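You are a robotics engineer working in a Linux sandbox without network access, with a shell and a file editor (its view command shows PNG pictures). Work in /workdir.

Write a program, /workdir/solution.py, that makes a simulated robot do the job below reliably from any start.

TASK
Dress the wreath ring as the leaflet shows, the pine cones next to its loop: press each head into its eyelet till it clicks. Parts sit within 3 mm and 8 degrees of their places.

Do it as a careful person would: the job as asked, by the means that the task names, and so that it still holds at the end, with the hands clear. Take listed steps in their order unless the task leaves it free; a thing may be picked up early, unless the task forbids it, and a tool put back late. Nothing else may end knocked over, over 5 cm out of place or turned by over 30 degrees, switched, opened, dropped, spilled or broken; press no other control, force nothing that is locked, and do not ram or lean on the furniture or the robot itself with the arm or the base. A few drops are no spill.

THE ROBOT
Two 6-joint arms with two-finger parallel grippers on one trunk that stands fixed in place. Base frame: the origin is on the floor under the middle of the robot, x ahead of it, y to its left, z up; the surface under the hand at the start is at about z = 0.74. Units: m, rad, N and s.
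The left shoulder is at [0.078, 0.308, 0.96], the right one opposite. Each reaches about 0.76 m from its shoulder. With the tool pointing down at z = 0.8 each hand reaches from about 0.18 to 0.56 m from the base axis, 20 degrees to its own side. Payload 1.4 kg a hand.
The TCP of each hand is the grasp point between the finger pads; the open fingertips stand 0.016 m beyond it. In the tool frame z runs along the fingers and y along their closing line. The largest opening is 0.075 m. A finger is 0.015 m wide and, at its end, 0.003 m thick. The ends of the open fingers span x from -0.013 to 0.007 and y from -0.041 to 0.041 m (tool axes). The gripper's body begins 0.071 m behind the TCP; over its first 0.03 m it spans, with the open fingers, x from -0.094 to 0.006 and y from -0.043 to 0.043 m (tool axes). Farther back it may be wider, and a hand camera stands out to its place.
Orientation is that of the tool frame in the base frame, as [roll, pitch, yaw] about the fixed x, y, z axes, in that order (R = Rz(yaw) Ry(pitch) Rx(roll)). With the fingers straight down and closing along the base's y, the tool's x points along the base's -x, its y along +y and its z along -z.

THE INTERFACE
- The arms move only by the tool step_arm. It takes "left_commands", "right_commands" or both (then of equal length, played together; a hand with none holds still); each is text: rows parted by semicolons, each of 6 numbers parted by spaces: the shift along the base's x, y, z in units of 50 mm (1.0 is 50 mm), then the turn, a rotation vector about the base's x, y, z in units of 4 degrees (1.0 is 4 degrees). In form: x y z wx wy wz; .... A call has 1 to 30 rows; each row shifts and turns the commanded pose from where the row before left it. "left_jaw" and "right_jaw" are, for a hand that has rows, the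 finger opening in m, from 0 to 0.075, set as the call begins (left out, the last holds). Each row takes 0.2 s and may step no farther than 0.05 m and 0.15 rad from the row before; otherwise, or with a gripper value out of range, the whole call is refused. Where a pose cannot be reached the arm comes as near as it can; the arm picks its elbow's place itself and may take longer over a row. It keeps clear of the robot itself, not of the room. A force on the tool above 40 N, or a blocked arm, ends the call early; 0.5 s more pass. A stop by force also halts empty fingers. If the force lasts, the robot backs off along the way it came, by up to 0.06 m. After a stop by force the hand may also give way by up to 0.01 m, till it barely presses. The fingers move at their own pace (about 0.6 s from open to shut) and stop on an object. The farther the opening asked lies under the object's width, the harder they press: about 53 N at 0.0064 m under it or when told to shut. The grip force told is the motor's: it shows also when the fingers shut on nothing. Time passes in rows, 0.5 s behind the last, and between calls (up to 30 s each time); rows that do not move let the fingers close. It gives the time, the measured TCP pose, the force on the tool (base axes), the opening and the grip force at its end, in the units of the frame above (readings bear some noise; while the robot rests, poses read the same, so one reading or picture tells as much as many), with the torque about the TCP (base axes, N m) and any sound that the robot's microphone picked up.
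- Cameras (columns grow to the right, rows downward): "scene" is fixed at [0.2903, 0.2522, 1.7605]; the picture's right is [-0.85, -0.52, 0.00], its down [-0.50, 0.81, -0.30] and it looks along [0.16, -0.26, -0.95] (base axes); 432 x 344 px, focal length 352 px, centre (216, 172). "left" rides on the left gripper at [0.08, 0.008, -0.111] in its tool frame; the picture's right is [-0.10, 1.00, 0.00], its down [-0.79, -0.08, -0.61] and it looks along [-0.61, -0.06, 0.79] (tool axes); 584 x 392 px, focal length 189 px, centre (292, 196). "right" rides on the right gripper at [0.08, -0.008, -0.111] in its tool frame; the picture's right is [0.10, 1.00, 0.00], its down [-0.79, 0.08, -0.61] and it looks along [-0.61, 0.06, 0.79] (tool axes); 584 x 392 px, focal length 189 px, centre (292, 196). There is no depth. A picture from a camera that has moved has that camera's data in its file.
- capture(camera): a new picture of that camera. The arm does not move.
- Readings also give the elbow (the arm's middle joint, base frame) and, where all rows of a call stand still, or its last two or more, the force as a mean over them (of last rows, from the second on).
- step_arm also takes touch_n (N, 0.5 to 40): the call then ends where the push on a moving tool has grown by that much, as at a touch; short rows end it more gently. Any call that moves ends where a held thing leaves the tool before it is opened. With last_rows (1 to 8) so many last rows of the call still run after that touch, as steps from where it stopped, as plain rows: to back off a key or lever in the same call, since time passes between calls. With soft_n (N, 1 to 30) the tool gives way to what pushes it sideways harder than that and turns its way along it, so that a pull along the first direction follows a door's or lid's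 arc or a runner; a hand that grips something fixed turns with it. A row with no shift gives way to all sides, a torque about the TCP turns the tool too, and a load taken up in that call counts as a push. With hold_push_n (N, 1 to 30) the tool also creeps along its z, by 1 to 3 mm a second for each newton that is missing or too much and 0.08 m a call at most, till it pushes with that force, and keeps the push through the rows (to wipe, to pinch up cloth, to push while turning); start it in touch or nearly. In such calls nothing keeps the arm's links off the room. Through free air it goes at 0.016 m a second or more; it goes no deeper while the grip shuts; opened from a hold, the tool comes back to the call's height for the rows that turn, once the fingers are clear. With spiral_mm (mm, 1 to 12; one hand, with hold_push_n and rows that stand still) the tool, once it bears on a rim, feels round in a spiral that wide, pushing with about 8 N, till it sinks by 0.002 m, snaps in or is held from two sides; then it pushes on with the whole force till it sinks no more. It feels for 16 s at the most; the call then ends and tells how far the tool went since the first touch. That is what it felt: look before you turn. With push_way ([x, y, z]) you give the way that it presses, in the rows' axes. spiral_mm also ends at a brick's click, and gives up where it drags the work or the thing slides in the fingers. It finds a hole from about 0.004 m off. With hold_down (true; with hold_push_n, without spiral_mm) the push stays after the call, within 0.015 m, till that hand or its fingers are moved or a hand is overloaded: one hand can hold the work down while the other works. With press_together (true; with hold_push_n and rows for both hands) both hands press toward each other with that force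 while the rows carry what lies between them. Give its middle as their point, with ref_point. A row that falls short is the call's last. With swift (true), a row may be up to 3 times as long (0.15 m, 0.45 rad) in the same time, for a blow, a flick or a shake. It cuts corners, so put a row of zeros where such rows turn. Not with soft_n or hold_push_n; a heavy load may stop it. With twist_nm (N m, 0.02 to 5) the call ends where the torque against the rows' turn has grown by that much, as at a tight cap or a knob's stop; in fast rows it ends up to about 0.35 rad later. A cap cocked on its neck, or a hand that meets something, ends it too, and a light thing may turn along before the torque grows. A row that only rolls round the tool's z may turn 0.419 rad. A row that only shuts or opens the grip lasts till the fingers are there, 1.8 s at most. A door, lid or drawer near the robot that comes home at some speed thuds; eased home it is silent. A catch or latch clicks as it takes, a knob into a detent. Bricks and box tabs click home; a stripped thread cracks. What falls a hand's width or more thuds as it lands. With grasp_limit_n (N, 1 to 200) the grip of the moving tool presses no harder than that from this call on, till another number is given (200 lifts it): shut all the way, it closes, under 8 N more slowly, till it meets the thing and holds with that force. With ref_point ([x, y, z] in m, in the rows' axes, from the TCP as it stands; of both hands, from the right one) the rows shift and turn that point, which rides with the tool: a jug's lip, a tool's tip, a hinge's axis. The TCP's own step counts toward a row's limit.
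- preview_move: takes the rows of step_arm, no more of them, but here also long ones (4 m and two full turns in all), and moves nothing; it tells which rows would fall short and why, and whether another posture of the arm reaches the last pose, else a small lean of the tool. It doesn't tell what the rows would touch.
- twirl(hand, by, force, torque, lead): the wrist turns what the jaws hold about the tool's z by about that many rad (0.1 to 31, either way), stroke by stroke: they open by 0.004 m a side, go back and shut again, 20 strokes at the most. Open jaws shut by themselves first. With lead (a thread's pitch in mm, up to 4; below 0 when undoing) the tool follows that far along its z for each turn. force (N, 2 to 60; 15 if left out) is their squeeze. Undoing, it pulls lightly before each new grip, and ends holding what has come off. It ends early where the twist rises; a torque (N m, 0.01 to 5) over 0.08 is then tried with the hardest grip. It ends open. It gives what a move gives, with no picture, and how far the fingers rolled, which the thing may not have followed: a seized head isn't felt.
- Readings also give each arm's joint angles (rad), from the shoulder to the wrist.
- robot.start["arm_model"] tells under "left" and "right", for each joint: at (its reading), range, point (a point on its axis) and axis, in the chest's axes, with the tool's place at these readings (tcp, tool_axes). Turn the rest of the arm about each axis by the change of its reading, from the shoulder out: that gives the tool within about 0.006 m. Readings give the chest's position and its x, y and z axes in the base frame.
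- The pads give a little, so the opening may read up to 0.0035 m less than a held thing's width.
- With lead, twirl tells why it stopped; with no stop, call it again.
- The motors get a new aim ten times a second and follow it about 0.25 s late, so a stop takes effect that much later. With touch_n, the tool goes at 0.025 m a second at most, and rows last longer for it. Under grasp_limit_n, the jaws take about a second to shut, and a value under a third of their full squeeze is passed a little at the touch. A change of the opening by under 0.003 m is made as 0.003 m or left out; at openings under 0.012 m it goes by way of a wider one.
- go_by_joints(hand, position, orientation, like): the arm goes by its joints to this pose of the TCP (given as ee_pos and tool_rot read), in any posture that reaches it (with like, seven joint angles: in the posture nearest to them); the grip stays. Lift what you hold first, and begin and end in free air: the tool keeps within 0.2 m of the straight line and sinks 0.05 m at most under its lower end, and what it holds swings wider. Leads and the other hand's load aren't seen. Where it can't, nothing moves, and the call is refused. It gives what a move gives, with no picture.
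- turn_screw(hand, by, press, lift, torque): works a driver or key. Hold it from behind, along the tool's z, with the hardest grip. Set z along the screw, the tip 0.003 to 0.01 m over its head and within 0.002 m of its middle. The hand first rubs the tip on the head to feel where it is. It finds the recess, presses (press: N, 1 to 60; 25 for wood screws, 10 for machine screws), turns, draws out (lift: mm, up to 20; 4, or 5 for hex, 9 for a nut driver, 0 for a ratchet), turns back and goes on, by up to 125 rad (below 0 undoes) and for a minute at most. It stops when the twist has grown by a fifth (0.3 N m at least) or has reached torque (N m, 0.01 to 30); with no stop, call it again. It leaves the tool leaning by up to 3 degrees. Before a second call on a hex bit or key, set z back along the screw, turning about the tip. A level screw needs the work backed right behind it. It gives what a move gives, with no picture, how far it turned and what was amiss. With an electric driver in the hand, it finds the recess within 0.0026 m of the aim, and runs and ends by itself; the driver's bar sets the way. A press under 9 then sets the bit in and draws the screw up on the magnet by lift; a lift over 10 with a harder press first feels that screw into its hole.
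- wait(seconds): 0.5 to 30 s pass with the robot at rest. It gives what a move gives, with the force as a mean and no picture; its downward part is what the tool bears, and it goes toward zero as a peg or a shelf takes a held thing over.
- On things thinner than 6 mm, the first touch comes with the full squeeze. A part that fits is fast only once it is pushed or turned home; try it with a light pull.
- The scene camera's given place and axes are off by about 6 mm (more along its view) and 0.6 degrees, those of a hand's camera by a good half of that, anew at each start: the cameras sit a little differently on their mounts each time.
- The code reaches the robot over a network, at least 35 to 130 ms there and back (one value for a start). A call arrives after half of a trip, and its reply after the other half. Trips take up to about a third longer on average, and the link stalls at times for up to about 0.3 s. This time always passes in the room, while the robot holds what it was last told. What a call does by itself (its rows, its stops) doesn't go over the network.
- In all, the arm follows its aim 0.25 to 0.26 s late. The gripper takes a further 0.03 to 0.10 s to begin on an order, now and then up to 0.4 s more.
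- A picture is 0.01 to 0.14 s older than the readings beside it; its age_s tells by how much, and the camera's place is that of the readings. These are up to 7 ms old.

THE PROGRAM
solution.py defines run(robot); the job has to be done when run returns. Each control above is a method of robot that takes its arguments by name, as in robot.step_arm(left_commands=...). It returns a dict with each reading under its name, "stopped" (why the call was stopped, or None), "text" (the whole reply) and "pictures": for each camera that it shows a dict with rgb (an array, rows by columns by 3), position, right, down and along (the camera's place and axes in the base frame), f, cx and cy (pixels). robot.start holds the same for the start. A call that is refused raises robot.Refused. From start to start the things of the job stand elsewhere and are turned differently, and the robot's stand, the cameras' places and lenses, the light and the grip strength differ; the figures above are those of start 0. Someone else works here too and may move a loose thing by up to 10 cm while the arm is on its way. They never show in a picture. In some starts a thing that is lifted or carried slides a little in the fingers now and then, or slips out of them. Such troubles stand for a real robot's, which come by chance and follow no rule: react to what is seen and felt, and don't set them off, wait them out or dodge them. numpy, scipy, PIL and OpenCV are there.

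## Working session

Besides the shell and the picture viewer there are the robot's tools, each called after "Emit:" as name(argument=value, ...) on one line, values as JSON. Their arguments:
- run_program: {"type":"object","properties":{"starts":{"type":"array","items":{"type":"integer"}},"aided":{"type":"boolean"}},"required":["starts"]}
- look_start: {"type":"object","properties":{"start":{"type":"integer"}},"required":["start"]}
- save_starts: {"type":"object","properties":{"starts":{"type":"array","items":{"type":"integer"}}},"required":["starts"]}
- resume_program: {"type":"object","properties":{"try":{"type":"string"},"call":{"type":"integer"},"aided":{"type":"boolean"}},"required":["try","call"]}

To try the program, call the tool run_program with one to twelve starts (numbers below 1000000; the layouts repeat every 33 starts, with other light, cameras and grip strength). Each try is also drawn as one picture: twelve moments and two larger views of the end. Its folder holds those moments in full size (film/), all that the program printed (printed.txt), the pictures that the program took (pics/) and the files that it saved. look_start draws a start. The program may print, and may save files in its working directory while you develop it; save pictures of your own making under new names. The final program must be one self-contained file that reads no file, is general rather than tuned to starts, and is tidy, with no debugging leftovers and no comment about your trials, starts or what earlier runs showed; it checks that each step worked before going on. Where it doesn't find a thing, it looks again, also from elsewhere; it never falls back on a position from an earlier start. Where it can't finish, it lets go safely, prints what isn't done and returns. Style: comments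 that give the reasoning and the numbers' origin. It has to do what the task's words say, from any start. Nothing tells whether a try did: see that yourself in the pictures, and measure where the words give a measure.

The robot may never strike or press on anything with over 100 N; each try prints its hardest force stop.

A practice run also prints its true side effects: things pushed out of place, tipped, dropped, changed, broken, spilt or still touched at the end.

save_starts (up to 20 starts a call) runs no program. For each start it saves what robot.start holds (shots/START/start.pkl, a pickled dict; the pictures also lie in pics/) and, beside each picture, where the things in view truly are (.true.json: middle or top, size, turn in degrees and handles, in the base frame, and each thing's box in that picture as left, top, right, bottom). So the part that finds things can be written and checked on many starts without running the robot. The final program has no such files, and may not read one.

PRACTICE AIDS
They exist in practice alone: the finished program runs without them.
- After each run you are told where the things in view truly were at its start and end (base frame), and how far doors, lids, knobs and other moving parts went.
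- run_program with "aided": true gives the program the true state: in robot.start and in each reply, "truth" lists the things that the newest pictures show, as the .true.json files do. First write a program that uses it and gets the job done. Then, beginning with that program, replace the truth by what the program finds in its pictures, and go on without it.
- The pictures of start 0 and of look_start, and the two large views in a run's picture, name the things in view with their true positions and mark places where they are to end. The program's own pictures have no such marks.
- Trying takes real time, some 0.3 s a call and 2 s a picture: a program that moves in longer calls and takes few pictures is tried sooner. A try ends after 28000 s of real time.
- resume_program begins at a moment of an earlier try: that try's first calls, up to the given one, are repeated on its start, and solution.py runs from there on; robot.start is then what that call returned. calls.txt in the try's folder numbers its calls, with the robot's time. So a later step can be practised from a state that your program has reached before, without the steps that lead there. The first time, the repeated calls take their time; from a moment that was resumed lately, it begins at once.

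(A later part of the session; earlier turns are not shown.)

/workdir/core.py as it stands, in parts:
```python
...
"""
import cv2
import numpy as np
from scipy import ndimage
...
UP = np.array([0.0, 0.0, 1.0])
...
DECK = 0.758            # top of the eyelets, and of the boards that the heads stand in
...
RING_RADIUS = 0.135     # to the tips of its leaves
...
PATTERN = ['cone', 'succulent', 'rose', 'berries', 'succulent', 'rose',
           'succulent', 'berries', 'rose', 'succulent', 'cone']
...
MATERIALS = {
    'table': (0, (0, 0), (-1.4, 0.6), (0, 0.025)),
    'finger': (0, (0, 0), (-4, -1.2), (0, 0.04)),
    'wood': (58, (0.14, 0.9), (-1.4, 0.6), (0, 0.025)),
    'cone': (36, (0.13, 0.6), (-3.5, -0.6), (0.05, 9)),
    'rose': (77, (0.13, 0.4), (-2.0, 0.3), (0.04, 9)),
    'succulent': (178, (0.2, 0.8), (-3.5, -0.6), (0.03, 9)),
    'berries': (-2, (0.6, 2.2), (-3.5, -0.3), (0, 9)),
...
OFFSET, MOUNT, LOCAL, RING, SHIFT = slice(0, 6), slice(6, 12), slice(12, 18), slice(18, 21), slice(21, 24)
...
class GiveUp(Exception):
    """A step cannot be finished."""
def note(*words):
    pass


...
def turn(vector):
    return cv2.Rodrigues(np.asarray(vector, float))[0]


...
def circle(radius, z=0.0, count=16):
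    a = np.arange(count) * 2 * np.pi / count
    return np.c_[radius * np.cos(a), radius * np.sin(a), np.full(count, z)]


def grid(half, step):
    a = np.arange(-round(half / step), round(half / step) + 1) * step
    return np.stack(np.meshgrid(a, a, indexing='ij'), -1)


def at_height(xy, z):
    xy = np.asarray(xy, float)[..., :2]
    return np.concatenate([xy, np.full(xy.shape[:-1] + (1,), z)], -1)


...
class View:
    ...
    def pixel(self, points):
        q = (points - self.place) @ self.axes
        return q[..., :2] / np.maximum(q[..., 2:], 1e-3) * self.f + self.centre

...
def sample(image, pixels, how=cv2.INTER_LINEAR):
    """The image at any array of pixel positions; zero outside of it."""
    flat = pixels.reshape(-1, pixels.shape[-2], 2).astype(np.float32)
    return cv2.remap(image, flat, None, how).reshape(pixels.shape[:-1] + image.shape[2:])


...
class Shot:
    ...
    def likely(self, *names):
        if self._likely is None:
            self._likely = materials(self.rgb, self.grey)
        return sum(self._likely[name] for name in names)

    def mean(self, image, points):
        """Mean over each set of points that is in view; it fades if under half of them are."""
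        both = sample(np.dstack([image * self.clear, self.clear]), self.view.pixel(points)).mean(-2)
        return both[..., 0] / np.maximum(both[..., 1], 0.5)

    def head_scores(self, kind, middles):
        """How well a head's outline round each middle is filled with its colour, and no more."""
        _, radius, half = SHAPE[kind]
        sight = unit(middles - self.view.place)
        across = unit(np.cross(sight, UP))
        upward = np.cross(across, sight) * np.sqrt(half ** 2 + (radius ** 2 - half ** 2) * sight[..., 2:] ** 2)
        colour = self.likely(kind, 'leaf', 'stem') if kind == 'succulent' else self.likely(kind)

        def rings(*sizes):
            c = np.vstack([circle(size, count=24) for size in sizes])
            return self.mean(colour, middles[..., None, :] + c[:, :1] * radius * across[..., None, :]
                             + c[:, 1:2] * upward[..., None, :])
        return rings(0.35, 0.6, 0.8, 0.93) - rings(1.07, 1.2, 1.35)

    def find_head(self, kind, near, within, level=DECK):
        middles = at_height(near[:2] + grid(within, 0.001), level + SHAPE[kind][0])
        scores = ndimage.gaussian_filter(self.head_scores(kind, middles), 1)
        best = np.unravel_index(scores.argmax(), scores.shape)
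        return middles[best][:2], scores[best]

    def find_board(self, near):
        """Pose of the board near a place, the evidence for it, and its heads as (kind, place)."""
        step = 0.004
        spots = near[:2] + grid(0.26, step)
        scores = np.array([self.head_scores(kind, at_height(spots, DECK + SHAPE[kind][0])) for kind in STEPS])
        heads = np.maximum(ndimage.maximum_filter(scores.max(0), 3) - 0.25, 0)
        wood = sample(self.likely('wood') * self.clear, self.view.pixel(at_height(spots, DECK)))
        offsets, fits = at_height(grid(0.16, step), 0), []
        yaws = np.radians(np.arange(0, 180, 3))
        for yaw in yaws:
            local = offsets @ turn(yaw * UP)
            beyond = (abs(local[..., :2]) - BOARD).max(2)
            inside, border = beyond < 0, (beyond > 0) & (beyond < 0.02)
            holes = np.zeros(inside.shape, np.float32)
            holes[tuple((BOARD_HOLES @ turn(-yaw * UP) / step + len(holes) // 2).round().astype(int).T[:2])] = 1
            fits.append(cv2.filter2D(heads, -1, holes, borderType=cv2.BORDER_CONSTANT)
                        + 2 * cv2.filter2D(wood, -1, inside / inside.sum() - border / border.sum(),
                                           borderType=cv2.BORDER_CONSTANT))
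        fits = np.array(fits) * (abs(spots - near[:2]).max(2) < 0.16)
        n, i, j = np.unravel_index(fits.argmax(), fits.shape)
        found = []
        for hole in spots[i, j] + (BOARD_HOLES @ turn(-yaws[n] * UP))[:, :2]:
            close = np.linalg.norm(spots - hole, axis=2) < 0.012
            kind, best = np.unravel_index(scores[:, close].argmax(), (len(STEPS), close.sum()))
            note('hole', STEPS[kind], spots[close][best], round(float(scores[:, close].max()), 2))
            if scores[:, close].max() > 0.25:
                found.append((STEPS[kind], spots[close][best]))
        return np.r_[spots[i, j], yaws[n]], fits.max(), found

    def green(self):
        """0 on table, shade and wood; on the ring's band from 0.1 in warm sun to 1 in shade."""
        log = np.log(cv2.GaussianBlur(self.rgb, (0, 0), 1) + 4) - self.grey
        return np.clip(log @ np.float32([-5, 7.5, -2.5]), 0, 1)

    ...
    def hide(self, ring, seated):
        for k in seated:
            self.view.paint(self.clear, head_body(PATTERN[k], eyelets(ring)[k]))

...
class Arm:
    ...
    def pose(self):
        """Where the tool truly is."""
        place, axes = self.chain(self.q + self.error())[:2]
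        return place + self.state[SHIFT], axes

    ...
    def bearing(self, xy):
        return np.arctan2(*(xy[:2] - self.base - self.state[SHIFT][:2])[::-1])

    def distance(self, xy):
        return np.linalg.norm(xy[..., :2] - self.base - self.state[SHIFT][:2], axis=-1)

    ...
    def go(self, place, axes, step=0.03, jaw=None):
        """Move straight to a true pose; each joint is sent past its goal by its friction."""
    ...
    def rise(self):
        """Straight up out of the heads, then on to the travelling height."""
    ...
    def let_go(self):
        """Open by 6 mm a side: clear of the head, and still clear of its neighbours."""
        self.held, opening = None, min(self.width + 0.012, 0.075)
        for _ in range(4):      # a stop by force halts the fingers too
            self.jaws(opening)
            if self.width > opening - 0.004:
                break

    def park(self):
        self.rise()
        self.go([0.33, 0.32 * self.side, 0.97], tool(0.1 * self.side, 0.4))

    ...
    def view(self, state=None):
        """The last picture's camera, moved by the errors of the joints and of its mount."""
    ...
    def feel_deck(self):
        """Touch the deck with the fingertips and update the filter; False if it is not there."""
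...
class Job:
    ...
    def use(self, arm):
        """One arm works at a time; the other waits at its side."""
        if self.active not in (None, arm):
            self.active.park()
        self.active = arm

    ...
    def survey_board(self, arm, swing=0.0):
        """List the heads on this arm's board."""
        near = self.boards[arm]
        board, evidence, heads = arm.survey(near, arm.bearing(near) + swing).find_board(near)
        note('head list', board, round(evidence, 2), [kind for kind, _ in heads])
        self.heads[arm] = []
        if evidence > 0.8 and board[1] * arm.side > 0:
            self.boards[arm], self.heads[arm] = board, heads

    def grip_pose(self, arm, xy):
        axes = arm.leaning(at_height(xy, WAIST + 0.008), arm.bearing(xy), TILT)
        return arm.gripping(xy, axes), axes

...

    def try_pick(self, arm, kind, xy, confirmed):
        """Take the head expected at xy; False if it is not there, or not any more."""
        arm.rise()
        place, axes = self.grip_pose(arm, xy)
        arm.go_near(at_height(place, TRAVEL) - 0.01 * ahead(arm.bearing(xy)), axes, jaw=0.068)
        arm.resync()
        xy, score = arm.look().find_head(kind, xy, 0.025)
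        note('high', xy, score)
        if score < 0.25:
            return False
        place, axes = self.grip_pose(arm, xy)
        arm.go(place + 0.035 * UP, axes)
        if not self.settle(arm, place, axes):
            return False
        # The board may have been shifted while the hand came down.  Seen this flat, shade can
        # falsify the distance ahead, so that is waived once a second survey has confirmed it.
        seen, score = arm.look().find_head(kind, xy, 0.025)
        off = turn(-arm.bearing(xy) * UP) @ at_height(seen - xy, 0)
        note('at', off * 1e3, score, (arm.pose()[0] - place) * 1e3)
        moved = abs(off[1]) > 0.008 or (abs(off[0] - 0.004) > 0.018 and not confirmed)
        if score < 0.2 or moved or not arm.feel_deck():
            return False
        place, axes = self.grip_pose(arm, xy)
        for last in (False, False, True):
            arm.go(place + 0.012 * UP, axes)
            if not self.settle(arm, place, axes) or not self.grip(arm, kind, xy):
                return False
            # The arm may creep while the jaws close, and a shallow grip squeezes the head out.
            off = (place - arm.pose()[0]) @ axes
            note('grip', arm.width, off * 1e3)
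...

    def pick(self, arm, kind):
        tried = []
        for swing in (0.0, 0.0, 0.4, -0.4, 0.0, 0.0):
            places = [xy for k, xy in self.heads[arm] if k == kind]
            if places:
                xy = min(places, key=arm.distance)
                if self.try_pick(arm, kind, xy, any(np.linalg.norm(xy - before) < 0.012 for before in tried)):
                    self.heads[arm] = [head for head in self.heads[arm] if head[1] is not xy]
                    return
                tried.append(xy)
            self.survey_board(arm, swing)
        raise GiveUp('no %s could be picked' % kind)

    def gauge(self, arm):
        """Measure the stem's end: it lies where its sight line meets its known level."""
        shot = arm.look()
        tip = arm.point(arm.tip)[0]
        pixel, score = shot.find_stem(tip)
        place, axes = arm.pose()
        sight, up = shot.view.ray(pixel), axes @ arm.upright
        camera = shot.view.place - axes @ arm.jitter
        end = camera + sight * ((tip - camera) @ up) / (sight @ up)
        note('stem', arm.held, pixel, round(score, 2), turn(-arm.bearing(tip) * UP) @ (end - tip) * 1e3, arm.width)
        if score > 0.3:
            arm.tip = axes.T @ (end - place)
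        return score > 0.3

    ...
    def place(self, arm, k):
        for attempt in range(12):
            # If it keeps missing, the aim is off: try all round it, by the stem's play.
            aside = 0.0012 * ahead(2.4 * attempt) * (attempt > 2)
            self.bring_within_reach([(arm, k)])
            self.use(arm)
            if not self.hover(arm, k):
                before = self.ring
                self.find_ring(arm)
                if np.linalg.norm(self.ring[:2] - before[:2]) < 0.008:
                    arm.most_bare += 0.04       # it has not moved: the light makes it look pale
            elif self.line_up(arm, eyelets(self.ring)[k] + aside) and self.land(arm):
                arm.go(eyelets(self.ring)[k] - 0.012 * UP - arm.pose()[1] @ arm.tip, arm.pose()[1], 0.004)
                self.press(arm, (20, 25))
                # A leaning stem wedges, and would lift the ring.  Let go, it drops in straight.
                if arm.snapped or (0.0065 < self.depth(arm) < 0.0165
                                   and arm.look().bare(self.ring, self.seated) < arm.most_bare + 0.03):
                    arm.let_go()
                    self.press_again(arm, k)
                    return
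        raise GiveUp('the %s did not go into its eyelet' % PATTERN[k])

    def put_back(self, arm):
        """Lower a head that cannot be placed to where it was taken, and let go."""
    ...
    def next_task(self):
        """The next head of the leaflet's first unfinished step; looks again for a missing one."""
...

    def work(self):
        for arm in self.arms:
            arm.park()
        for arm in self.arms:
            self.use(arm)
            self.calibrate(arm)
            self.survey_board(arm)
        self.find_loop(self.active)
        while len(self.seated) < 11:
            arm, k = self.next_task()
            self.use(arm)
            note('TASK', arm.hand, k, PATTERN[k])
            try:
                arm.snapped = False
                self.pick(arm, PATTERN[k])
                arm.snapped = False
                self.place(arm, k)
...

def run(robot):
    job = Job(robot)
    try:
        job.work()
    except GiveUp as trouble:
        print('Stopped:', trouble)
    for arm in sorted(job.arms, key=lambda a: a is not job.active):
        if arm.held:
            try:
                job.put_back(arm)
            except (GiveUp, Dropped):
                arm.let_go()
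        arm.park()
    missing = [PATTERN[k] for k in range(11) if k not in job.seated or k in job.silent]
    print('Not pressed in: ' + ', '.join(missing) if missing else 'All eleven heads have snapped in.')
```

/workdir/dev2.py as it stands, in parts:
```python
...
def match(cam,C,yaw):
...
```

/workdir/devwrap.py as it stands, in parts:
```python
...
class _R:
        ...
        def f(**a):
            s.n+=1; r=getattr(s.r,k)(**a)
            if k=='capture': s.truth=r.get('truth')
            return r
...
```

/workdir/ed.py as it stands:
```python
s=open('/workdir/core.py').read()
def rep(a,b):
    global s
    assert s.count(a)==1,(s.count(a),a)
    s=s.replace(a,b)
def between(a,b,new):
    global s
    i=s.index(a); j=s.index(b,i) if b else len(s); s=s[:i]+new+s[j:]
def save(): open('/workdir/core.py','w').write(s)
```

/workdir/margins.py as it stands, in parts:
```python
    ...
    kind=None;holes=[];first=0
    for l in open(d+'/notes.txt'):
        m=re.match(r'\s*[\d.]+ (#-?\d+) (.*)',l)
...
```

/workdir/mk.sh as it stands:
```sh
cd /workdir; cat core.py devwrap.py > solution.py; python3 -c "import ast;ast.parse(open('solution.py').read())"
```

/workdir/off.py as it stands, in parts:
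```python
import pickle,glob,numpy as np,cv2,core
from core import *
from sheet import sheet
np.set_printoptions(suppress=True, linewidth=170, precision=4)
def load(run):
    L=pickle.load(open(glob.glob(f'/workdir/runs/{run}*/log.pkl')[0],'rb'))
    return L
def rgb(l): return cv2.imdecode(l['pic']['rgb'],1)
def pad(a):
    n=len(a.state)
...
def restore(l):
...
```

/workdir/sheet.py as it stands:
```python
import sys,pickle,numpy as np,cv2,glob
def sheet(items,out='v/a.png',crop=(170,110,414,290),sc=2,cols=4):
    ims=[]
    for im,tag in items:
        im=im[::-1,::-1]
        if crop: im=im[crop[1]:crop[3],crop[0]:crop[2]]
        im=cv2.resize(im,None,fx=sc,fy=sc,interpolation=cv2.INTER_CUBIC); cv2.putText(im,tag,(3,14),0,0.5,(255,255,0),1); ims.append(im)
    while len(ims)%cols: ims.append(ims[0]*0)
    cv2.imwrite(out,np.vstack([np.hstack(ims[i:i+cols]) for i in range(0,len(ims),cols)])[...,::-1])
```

View /workdir/v/a.png

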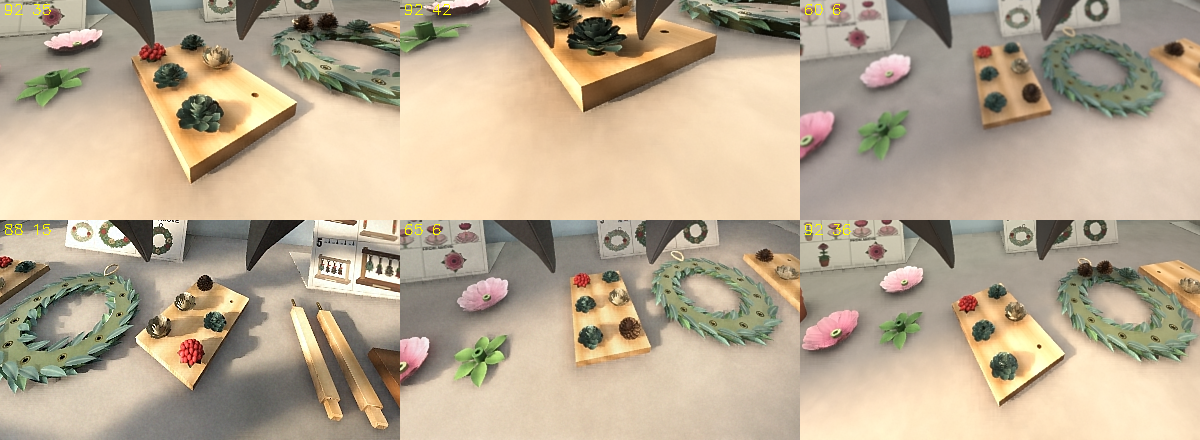

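```bash
cd /workdir && cat > b1.py <<'E'
# collect try_pick looks with the found place, as a test set
from off import *
import glob,re
T=[]
for d in sorted(glob.glob('runs/03[35678]*')):
    L=pickle.load(open(d+'/log.pkl','rb')); kind=None; xy=None
    for l in open(d+'/notes.txt'):
        m=re.match(r'\s*[\d.]+ #(-?\d+) (.*)',l)
        if not m: continue
        i=int(m.group(1)); t=m.group(2).replace('[',' [ ').replace(']',' ] ').split()
        if t[0]=='TASK': kind=t[3]
        if t[0]=='high': xy=np.array([float(t[2]),float(t[3])]); T.append(dict(run=d[5:],i=i,kind=kind,xy=xy,tag='high',l=L[i],score=float(t[-1])))
        if t[0]=='at': T.append(dict(run=d[5:],i=i,kind=kind,xy=xy,tag='at',l=L[i],score=float(t[6])))
        if t[0]=='head': T.append(dict(run=d[5:],i=i,tag='survey',l=L[i],first=kind is None))
pickle.dump(T,open('heads.pkl','wb')); print(len(T))
import matplotlib; matplotlib.use('Agg'); import matplotlib.pyplot as plt
fig,ax=plt.subplots(1,2,figsize=(13,6))
rs=np.random.RandomState(0)
for e in T:
    if e['tag']=='survey' or (rs.rand()>0.3 and e['score']>0.4): continue
    a,shot=restore(e['l'])
    log=np.log(cv2.GaussianBlur(shot.rgb,(0,0),0.7)+4)-shot.grey
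    px=shot.view.pixel(at_height(e['xy'],DECK+0.012)+np.vstack([circle(r) for r in (0.004,0.008,0.012)]))
    c=sample(log,px); f=np.median(np.c_[c[:,0]-c[:,1],c[:,1]-c[:,2],c[:,1]],0)
    col=dict(cone='k',rose='y',succulent='g',berries='r')[e['kind']]
    if e['kind']=='berries': continue
    ax[0].plot(f[0],f[1],col+('x' if e['score']<0.4 else '.')); ax[1].plot(f[0],f[2],col+('x' if e['score']<0.4 else '.'))
for a in ax: a.grid()
plt.tight_layout(); plt.savefig('v/a.png',dpi=80)
E
python3 b1.py
```

```text
994Traceback (most recent call last):
  File "/workdir/b1.py", line 16, in <module>
    import matplotlib; matplotlib.use('Agg'); import matplotlib.pyplot as plt
    ^^^^^^^^^^^^^^^^^
ModuleNotFoundError: No module named 'matplotlib'
```

View /workdir/v/a.png

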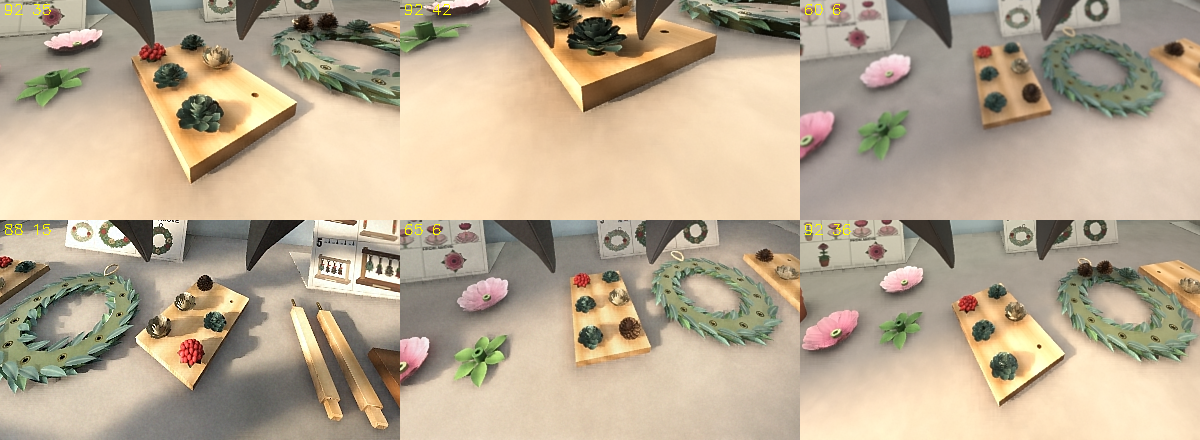

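```bash
cd /workdir && cat > b1.py <<'E'
from off import *
T=pickle.load(open('heads.pkl','rb'))
rs=np.random.RandomState(0); D={}
for e in T:
    if e['tag']=='survey' or e['kind']=='berries' or (rs.rand()>0.3 and e['score']>0.4): continue
    a,shot=restore(e['l'])
    log=np.log(cv2.GaussianBlur(shot.rgb,(0,0),0.7)+4)-shot.grey
    px=shot.view.pixel(at_height(e['xy'],DECK+0.012)+np.vstack([circle(r) for r in (0.004,0.008,0.012)]))
    c=sample(log,px); f=np.median(np.c_[c[:,0]-c[:,1],c[:,1]-c[:,2],c[:,1]],0)
    D.setdefault(e['kind'],[]).append(f)
    if e['score']<0.33: print(e['run'],e['i'],e['tag'],e['kind'],e['score'],f.round(2),{k:round(float(sample(shot.likely(k),px).mean()),2) for k in MATERIALS if sample(shot.likely(k),px).mean()>0.08})
for k,v in D.items(): print(k,np.percentile(v,[2,25,50,75,98],axis=0).T.round(2).tolist())
E
python3 b1.py
```

```text
033_start59 55 at rose 0.3177 [ 0.1   0.24 -1.21] {'cone': 0.15, 'rose': 0.76}
035_start56 56 at rose 0.3178 [ 0.05  0.17 -0.58] {'rose': 0.87}
035_start56 59 at rose 0.3181 [ 0.06  0.19 -0.28] {'rose': 0.91}
035_start60 55 at succulent 0.3291 [-0.31  0.02 -1.52] {'succulent': 0.97}
035_start62 36 at succulent 0.3142 [-0.21  0.15 -1.08] {'succulent': 0.09, 'band': 0.69, 'stem': 0.15}
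035_start62 73 at succulent 0.2679 [-0.18  0.16 -1.62] {'succulent': 0.16, 'band': 0.43, 'stem': 0.28}
036_start62 37 at succulent 0.3176 [-0.21  0.18 -1.51] {'succulent': 0.17, 'band': 0.52, 'stem': 0.2}
036_start62 46 at succulent 0.2572 [-0.22  0.18 -0.84] {'band': 0.7, 'stem': 0.15}
036_start66 33 at succulent 0.3089 [-0.12  0.18 -1.87] {'rose': 0.24, 'succulent': 0.13, 'band': 0.27, 'stem': 0.32}
037_start73 57 at rose 0.3228 [ 0.06  0.2  -0.89] {'rose': 0.87}
038_start87 29 at succulent 0.1646 [-0.17  0.14 -1.05] {'rose': 0.08, 'succulent': 0.13, 'leaf': 0.13, 'band': 0.55, 'stem': 0.09}
038_start87 32 at succulent 0.1816 [-0.15  0.16 -1.03] {'rose': 0.12, 'succulent': 0.08, 'leaf': 0.09, 'band': 0.58, 'stem': 0.12}
038_start87 35 at succulent 0.1469 [-0.18  0.17 -1.05] {'rose': 0.14, 'succulent': 0.09, 'leaf': 0.1, 'band': 0.53, 'stem': 0.13}
038_start87 38 at succulent 0.1026 [-0.13  0.18 -1.25] {'rose': 0.2, 'band': 0.55, 'stem': 0.13}
038_start87 41 at succulent 0.1846 [-0.16  0.16 -0.94] {'rose': 0.09, 'succulent': 0.09, 'leaf': 0.14, 'band': 0.57, 'stem': 0.1}
038_start87 44 at succulent 0.2148 [-0.17  0.13 -0.97] {'rose': 0.13, 'succulent': 0.15, 'leaf': 0.2, 'band': 0.41, 'stem': 0.09}
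038_start87 49 at succulent 0.163 [-0.07  0.22 -1.2 ] {'rose': 0.32, 'band': 0.45, 'stem': 0.15}
038_start87 52 at succulent 0.1598 [-0.14  0.18 -1.05] {'band': 0.66, 'stem': 0.19}
038_start87 55 at succulent 0.1727 [-0.11  0.21 -1.17] {'rose': 0.22, 'band': 0.52, 'stem': 0.19}
038_start87 58 at succulent 0.1723 [-0.13  0.19 -1.05] {'rose': 0.13, 'band': 0.59, 'stem': 0.17}
038_start87 61 at succulent 0.1753 [-0.12  0.18 -1.14] {'rose': 0.15, 'band': 0.56, 'stem': 0.15}
038_start87 64 at succulent 0.1342 [-0.12  0.2  -1.25] {'rose': 0.27, 'band': 0.49, 'stem': 0.12}
038_start88 73 at rose 0.2524 [0.12 0.13 0.58] {'wood': 0.54, 'rose': 0.32}
038_start89 39 at succulent 0.2886 [-0.15  0.19 -1.54] {'rose': 0.13, 'succulent': 0.1, 'band': 0.51, 'stem': 0.24}
038_start92 33 high succulent 0.2424 [-0.18  0.16 -0.82] {'band': 0.76, 'stem': 0.1}
038_start92 35 high succulent 0.2174 [-0.2   0.16 -0.81] {'band': 0.78, 'stem': 0.09}
038_start92 37 high succulent 0.25 [-0.19  0.16 -0.7 ] {'leaf': 0.08, 'band': 0.75}
038_start92 39 high succulent 0.2423 [-0.21  0.16 -0.76] {'band': 0.76}
038_start92 41 high succulent 0.2734 [-0.19  0.16 -0.77] {'band': 0.76, 'stem': 0.08}
038_start92 42 at succulent 0.3291 [-0.21  0.15 -1.32] {'succulent': 0.2, 'band': 0.49, 'stem': 0.23}
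038_start92 47 at succulent 0.278 [-0.07  0.27 -1.63] {'rose': 0.34, 'band': 0.31, 'stem': 0.3}
rose [[0.03, 0.06, 0.07, 0.09, 0.17], [0.14, 0.19, 0.2, 0.23, 0.34], [-1.21, -0.94, -0.78, -0.55, 0.09]]
succulent [[-0.34, -0.3, -0.28, -0.24, -0.11], [0.05, 0.07, 0.09, 0.13, 0.21], [-1.97, -1.52, -1.36, -1.05, -0.7]]
cone [[0.21, 0.25, 0.26, 0.29, 0.36], [0.14, 0.21, 0.23, 0.27, 0.32], [-2.95, -2.31, -1.9, -1.64, -1.14]]
```

```bash
cd /workdir && cat > bench3.py <<'E'
from off import *
import core,sys
from multiprocessing import Pool
T=pickle.load(open('heads.pkl','rb'))
def one(n):
    e=T[n]; a,shot=restore(e['l'])
    if e['tag']=='survey':
        N=[]; core.note=lambda *w:N.append(w)
        near=e['l']['job']['boards'][a.hand]
        try: b,ev,h=shot.find_board(near,e['l']['ring'])
        except TypeError: b,ev,h=shot.find_board(near)
        return (b,ev,[(w[1],w[3]) for w in N])
    xy,s=shot.find_head(e['kind'],e['xy'],0.02)
    return s,turn(-a.bearing(xy)*UP)@at_height(xy-e['xy'],0)*1e3
rs=np.random.RandomState(0)
I=[n for n,e in enumerate(T) if (e['tag']=='survey' and (rs.rand()<0.35 or e['run'][-2:] in('60','87','88','92','65'))) or (e['tag']!='survey' and e['kind'] in('rose','succulent','cone') and (e['score']<0.4 or rs.rand()<0.15))]
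with Pool(2) as p: R=p.map(one,I)
for tag in ('high','at'):
  for k in ('cone','rose','succulent'):
    v=[(r[0],T[n]['run'][-2:],r[1]) for n,r in zip(I,R) if T[n]['tag']==tag and T[n]['kind']==k]
    o=np.array([x[2] for x in v])
    print(tag,k,len(v),'med %.2f'%np.median([x[0] for x in v]),' '.join('%.2f(%s)'%x[:2] for x in sorted(v,key=lambda x:x[0])[:6]),'off',o.mean(0)[:2].round(1),o.std(0)[:2].round(1),abs(o).max(0)[:2].round(1))
S={}
for n,r in zip(I,R):
    if T[n]['tag']=='survey':
        for k,s in r[2]: S.setdefault(k,[]).append((s,T[n]['run'][-2:]))
        if not T[n]['first']:
            old=T[n]['l']['job']['boards'][T[n]['l']['arm']['hand']]
            if np.linalg.norm(old[:2]-r[0][:2])>0.015: print('board differs',T[n]['run'],T[n]['i'],old,r[0],r[1])
for k,v in S.items(): print('survey',k,len(v),' '.join('%.2f(%s)'%a for a in sorted(v) if 0.1<a[0]<0.38))
print('evidence',np.sort([r[1] for n,r in zip(I,R) if T[n]['tag']=='survey'])[:8])
E
cat > t.py <<'E'
from ed import *
rep('''    'cone': (36,''','''    'glare': (85, (0.12, 0.6), (0.2, 1.5), (0, 0.025)),      # wood in the sun
    'cone': (36,''')
rep("'rose': (77, (0.13, 0.4), (-2.0, 0.3), (0.04, 9)),","'rose': (70, (0.13, 0.4), (-2.0, 0.8), (0.04, 9)),")
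rep("'succulent': (178, (0.2, 0.8),","'succulent': (165, (0.2, 0.8),")
rep("'wood': (58, (0.14, 0.9), (-1.4, 0.6),","'wood': (58, (0.14, 0.9), (-1.4, 1.0),")
rep("self.likely(kind, 'leaf', 'stem') if","self.likely(kind, 'leaf', 'band', 'stem') if")
rep("wood = sample(self.likely('wood') *","wood = sample(self.likely('wood', 'glare') *")
rep("    def find_board(self, near):","    def find_board(self, near, ring):")
rep('''        heads = np.maximum(ndimage''','''        scores *= np.linalg.norm(spots - ring[:2], axis=2) > RING_RADIUS
        heads = np.maximum(ndimage''')
rep(".find_board(near)",".find_board(near, self.ring)")
save()
E
time python3 bench3.py; cp core.py core_v3.py; python3 t.py;  python3 bench3.py
```

```text
high cone 17 med 0.63 0.53(56) 0.54(57) 0.55(70) 0.56(83) 0.57(58) 0.57(81) off [0. 0.] [0. 0.] [0. 0.]
high rose 28 med 0.57 0.34(88) 0.36(88) 0.38(56) 0.39(88) 0.46(88) 0.47(84) off [0. 0.] [0. 0.] [0. 0.]
high succulent 32 med 0.77 0.22(92) 0.24(92) 0.24(92) 0.25(92) 0.27(92) 0.39(92) off [0. 0.] [0. 0.] [0. 0.]
at cone 9 med 0.58 0.53(84) 0.56(88) 0.57(76) 0.58(79) 0.58(89) 0.60(88) off [ 2.1 -0.5] [2.7 1. ] [6.8 2.5]
at rose 42 med 0.39 0.25(88) 0.32(59) 0.32(56) 0.32(56) 0.33(73) 0.34(84) off [-5.  -0.4] [6.6 3.7] [20.4 18.6]
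at succulent 43 med 0.38 0.10(87) 0.13(87) 0.15(87) 0.16(87) 0.16(87) 0.16(87) off [ 5.3 -0.1] [2.9 2.7] [11.1  8.1]
board differs 038_start87 50 [0.476  0.282  2.6704] [0.496  0.226  1.1519] 1.9144646
board differs 038_start87 53 [0.496  0.226  1.1519] [0.544  0.25   2.7227] 1.8712813
board differs 038_start87 56 [0.544  0.25   2.7227] [0.476  0.282  2.6704] 2.3121018
board differs 038_start87 62 [0.476 0.282 2.618] [0.496  0.226  1.1519] 1.823549
survey cone 40 
survey succulent 125 0.12(87) 0.13(87) 0.14(87) 0.15(87) 0.15(87) 0.24(87) 0.32(87) 0.32(87) 0.32(92)
survey rose 120 0.11(61) 0.11(64) 0.12(60) 0.12(87) 0.12(88) 0.13(82) 0.14(88) 0.16(84) 0.17(84) 0.19(88) 0.19(92) 0.19(92) 0.20(64) 0.24(60) 0.29(65) 0.29(84) 0.29(88) 0.33(60) 0.35(76) 0.35(88) 0.36(62) 0.36(66) 0.36(82) 0.37(69)
survey berries 57 
evidence [1.5945 1.7571 1.8061 1.8235 1.8713 1.9145 1.9407 1.9647]
high cone 17 med 0.60 0.48(70) 0.50(56) 0.54(57) 0.56(83) 0.56(81) 0.57(58) off [0.5 0. ] [0.5 0.1] [1.  0.2]
high rose 28 med 0.47 0.33(88) 0.36(88) 0.37(56) 0.39(84) 0.40(64) 0.41(92) off [-1.9  0.1] [5.7 1.7] [16.7  5.6]
high succulent 32 med 0.85 0.81(92) 0.81(92) 0.81(92) 0.81(59) 0.82(92) 0.82(92) off [0.1 0.1] [0.9 0.5] [2. 1.]
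at cone 9 med 0.56 0.53(89) 0.53(84) 0.53(79) 0.54(76) 0.56(88) 0.60(88) off [ 3.9 -0.6] [2.9 0.9] [8.1 2.2]
at rose 42 med 0.38 0.27(73) 0.28(73) 0.29(84) 0.29(56) 0.29(73) 0.30(73) off [-8.9 -0.6] [9.2 4.4] [20.8 18.6]
at succulent 43 med 0.69 0.34(60) 0.39(87) 0.46(87) 0.48(87) 0.50(87) 0.52(87) off [ 5.2 -0.3] [2.3 2. ] [12.1  6. ]
board differs 038_start87 53 [0.496  0.226  1.1519] [0.48   0.282  2.6704] 2.2300565
board differs 038_start87 56 [0.544  0.25   2.7227] [0.476  0.282  2.6704] 2.568057
board differs 038_start87 65 [0.496  0.226  1.1519] [0.476  0.282  2.6704] 2.2660885
survey cone 38 
survey succulent 133 0.11(87) 0.11(87) 0.12(87) 0.13(87) 0.14(87) 0.15(87) 0.16(87) 0.16(87) 0.16(88) 0.18(87) 0.18(87) 0.23(87) 0.31(88)
survey rose 114 0.12(60) 0.12(83) 0.12(88) 0.12(92) 0.13(71) 0.13(89) 0.15(76) 0.17(61) 0.19(84) 0.23(60) 0.23(82) 0.24(65) 0.25(60) 0.25(68) 0.27(69) 0.27(76) 0.27(80) 0.27(88) 0.28(62) 0.28(70) 0.28(79) 0.28(87) 0.28(87) 0.29(61) 0.30(87) 0.30(88) 0.31(82) 0.31(87) 0.32(56) 0.32(61) 0.32(66) 0.32(70) 0.32(87) 0.33(65) 0.33(91) 0.34(71) 0.34(81) 0.34(89) 0.35(62) 0.35(88) 0.36(76) 0.36(87) 0.37(59) 0.37(82) 0.37(87) 0.37(92)
survey berries 57 
evidence [1.5963 1.6725 1.8149 1.9154 1.9649 2.0396 2.0527 2.0777]
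real	1m11.278s
user	2m5.207s
sys	0m12.683s
```

```bash
cd /workdir && sed -i "s/'rose': (70, (0.13, 0.4), (-2.0, 0.8)/'rose': (77, (0.13, 0.4), (-2.0, 0.8)/" core.py && python3 bench3.py | grep "rose\|evid" | cut -c1-400;  sed -i "s/'rose': (77, (0.13, 0.4), (-2.0, 0.8)/'rose': (77, (0.13, 0.4), (-2.0, 0.3)/" core.py && python3 bench3.py | grep "rose\|evid"| cut -c1-400
```

```text
high rose 28 med 0.57 0.35(88) 0.39(88) 0.40(88) 0.43(56) 0.46(88) 0.47(84) off [0.  0.1] [0.3 0.3] [1. 1.]
at rose 42 med 0.39 0.30(88) 0.30(56) 0.32(59) 0.32(56) 0.33(73) 0.34(84) off [-5.1 -0.4] [6.6 3.6] [20.4 18.6]
survey rose 111 0.13(84) 0.14(82) 0.26(60) 0.28(65) 0.30(88) 0.33(60) 0.34(88) 0.36(62) 0.36(76) 0.37(69) 0.37(82)
evidence [1.7285 1.8434 1.9749 2.1895 2.2712 2.2837 2.284  2.3138]
high rose 28 med 0.57 0.36(88) 0.36(88) 0.40(88) 0.43(56) 0.46(88) 0.47(84) off [-0.1  0.1] [0.3 0.3] [1. 1.]
at rose 42 med 0.39 0.24(88) 0.30(56) 0.32(59) 0.32(56) 0.33(73) 0.34(84) off [-5.1 -0.4] [6.6 3.6] [20.4 18.6]
survey rose 111 0.13(84) 0.14(82) 0.26(60) 0.28(65) 0.30(88) 0.33(60) 0.34(88) 0.36(62) 0.36(76) 0.37(69) 0.37(82)
evidence [1.73   1.8542 1.9749 2.1913 2.2738 2.2808 2.2874 2.3148]
```

```bash
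cd /workdir && sed -i "s/'rose': (77, (0.13, 0.4), (-2.0, 0.3)/'rose': (82, (0.13, 0.4), (-2.0, 0.8)/" core.py && python3 bench3.py | grep "rose\|evid\|survey succ" | cut -c1-400; cat > t.py <<'E'
from off import *
import core
T=pickle.load(open('heads.pkl','rb'))
for e in T:
    if e['tag']=='survey' and e['run'][-2:] in ('87','88'):
        a,shot=restore(e['l']); N=[]; core.note=lambda *w:N.append(w)
        b,ev,h=shot.find_board(e['l']['job']['boards'][a.hand],e['l']['ring'])
        w=[w for w in N if w[1]=='succulent' and 0.17<w[3]<0.5]
        if w: print(e['run'],e['i'],b,w)
E
python3 t.py
```

```text
high rose 28 med 0.65 0.27(88) 0.36(88) 0.42(88) 0.45(56) 0.48(88) 0.56(86) off [-0.3 -0.3] [1.2 2.3] [ 3.8 11.4]
at rose 42 med 0.41 0.20(88) 0.33(59) 0.34(62) 0.36(59) 0.36(86) 0.36(56) off [-3.1 -1. ] [5.7 2.1] [14.   7.8]
survey succulent 134 0.11(87) 0.12(87) 0.13(87) 0.14(87) 0.14(87) 0.14(87) 0.15(88) 0.16(87) 0.18(87) 0.18(87) 0.18(87) 0.19(87) 0.32(88)
survey rose 113 0.30(60) 0.32(88) 0.37(88)
evidence [1.7404 2.0766 2.1102 2.4043 2.423  2.4363 2.4807 2.5026]
038_start87 33 [0.476  0.282  2.6704] [('hole', 'succulent', array([0.4  , 0.286]), 0.18)]
038_start87 36 [0.472  0.282  2.6704] [('hole', 'succulent', array([0.396, 0.286]), 0.19)]
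038_start87 42 [0.476  0.282  2.6704] [('hole', 'succulent', array([0.4  , 0.286]), 0.18)]
038_start87 53 [0.476  0.282  2.6704] [('hole', 'succulent', array([0.416, 0.346]), 0.18)]
038_start88 60 [ 0.532  -0.262   2.7227] [('hole', 'succulent', array([ 0.524, -0.306]), 0.32)]
```

```bash
cd /workdir && sed -i "s/'rose': (82,/'rose': (80,/" core.py && cat > b1.py <<'E'
from off import *
import glob,sys
from multiprocessing import Pool
def one(d):
    L=pickle.load(open(d+'/log.pkl','rb')); out=[]
    rs=np.random.RandomState(0)
    for i,l in enumerate(L):
        if l['tag']!='hover' or L[i-1]['tag']!='hover': continue
        if i%4 and d[-2:] not in('62','88'): continue
        a,shot=restore(l)
        ring=a.state[RING]
        shot.hide(ring,l['seated'])
        g=shot.green(); tw=shot.likely('table','wood','glare')
        def stats(ring):
            band = at_height(ring, 0) + np.vstack([circle(r, DECK, 48) for r in (0.092, 0.112)])
            return [shot.mean(np.float32(im),band[None])[0] for im in (g<0.08,g<0.01,tw,tw*(g<0.08),tw*(g<0.02))]
        r=[stats(ring)]
        for dist in (0.04,0.0575):
            an=rs.rand()*6.28; r.append(stats(ring+dist*np.r_[np.cos(an),np.sin(an),0]))
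        out.append((d[5:],i,np.array(r)))
    return out
ds=[d for d in sorted(glob.glob('runs/03[5678]*'))]
with Pool(2) as p: R=sum(p.map(one,ds),[])
A=np.array([r[2] for r in R]); print(A.shape)
for j,n in enumerate(['g.08','g.01','tw','both','both2']):
    print(n,'true',np.percentile(A[:,0,j],[50,90,97,99,100]),'4cm',np.percentile(A[:,1,j],[1,5,20,50]),'5.7cm',np.percentile(A[:,2,j],[1,5,20,50]))
E
python3 b1.py
```

```text
(159, 3, 5)
g.08 true [0.     0.0161 0.1558 0.2    0.2092] 4cm [0.     0.0063 0.0551 0.1213] 5.7cm [0.0347 0.0712 0.1624 0.3646]
g.01 true [0.     0.0047 0.0453 0.0741 0.1033] 4cm [0.     0.     0.0148 0.0696] 5.7cm [0.     0.0125 0.0753 0.2161]
tw true [0.0066 0.266  0.3121 0.3926 0.4042] 4cm [0.0025 0.0079 0.0505 0.1318] 5.7cm [0.0443 0.0622 0.1517 0.3189]
both true [0.     0.0065 0.0936 0.1137 0.1514] 4cm [0.     0.0013 0.0289 0.0943] 5.7cm [0.0215 0.0427 0.1257 0.2819]
both2 true [0.     0.0009 0.0396 0.0469 0.0678] 4cm [0.     0.     0.0118 0.0619] 5.7cm [0.     0.0187 0.0688 0.1852]
```

```bash
cd /workdir && cat > t.py <<'E'
from ed import *
rep("if scores[:, close].max() > 0.25:","if scores[:, close].max() > 0.22:       # a head scores over 0.28, an empty hole under 0.2")
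rep("arm.most_bare += 0.04  ","arm.most_bare += 0.06  ")
rep('''    def try_pick(self, arm, kind, xy, confirmed):
        """Take the head expected at xy; False if it is not there, or not any more."""''','''    def try_pick(self, arm, kind, xy, surveys):
        """Take the head that so many surveys have shown at xy; False if it is not there."""''')
rep('''        if score < 0.25:
            return False
        place, axes = self.grip_pose(arm, xy)
        arm.go(place + 0.035''','''        if score < 0.2:
            return False
        place, axes = self.grip_pose(arm, xy)
        arm.go(place + 0.035''')
rep('''        # The board may have been shifted while the hand came down.  Seen this flat, shade can
        # falsify the distance ahead, so that is waived once a second survey has confirmed it.
''','''        # The board may have been shifted while the hand came down.  Seen this flat, shade and
        # neighbours can mislead, so this look counts less with each survey that says otherwise.
''')
rep('''        moved = abs(off[1]) > 0.008 or (abs(off[0] - 0.004) > 0.018 and not confirmed)
        if score < 0.2 or moved or not arm.feel_deck():
''','''        moved = abs(off[1]) > 0.008 * surveys or abs(off[0]) > 0.018 * surveys
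        if score < 0.2 / surveys or moved or not arm.feel_deck():
''')
between('''    def pick(self, arm, kind):''','''    def gauge(''','''    def pick(self, arm, kind):
        """Take the nearest head of a kind from this arm's board; False if none can be had."""
        tried = []

        def tries(xy):
            return sum(np.linalg.norm(xy - before) < 0.012 for before in tried)
        for swing in (0.0, 0.0, 0.4, -0.4, 0.0):
            places = [xy for k, xy in self.heads[arm] if k == kind]
            if places:
                xy = min(places, key=lambda xy: (tries(xy) // 3, arm.distance(xy)))
                if self.try_pick(arm, kind, xy, tries(xy) + 1):
                    self.heads[arm] = [head for head in self.heads[arm] if head[1] is not xy]
                    return True
                tried.append(xy)
            self.survey_board(arm, swing)
        self.heads[arm] = [head for head in self.heads[arm] if head[0] != kind]
        return False

''')
between('''        while len(self.seated) < 11:''','''def run(robot):''','''        setbacks = 0
        while len(self.seated) < 11:
            arm, k = self.next_task()
            self.use(arm)
            note('TASK', arm.hand, k, PATTERN[k])
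            if self.dress(arm, k):
                self.seated.append(k)
                if not arm.snapped:
                    self.silent.append(k)
            else:
                setbacks += 1
                if setbacks > 4:
                    raise GiveUp('no %s could be brought to the ring' % PATTERN[k])
            arm.rise()


''')
rep('''    def work(self):''','''    def dress(self, arm, k):
        """Bring a head to an eyelet; False if none was had or it was lost on the way."""
        arm.snapped = False
        try:
            if not self.pick(arm, PATTERN[k]):
                return False
            self.place(arm, k)
        except Dropped:
            note('DROPPED', arm.pose()[0])
            arm.held = None
            if not arm.snapped:
                print('A head has slipped out of the %s hand.' % arm.hand)
                self.survey_board(arm)      # it may have stayed in its hole
                return False
        return True

    def work(self):''')
between('''def run(robot):''',None,'''def run(robot):
    job = Job(robot)
    try:
        job.work()
    except (GiveUp, robot.Refused) as trouble:
        print('Stopped:', trouble)
    for arm in sorted(job.arms, key=lambda a: a is not job.active):
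        with suppress(GiveUp, Dropped, robot.Refused):
            if arm.held:
                job.put_back(arm)
        with suppress(GiveUp, robot.Refused):
            if arm.held:
                arm.let_go()
            arm.park()
    missing = [PATTERN[k] for k in range(11) if k not in job.seated or k in job.silent]
    print('Not pressed in: ' + ', '.join(missing) if missing else 'All eleven heads have snapped in.')
''')
rep("import cv2\n","from contextlib import suppress\n\nimport cv2\n")
save()
E
python3 t.py && sh mk.sh
```

```text
(no output)
```

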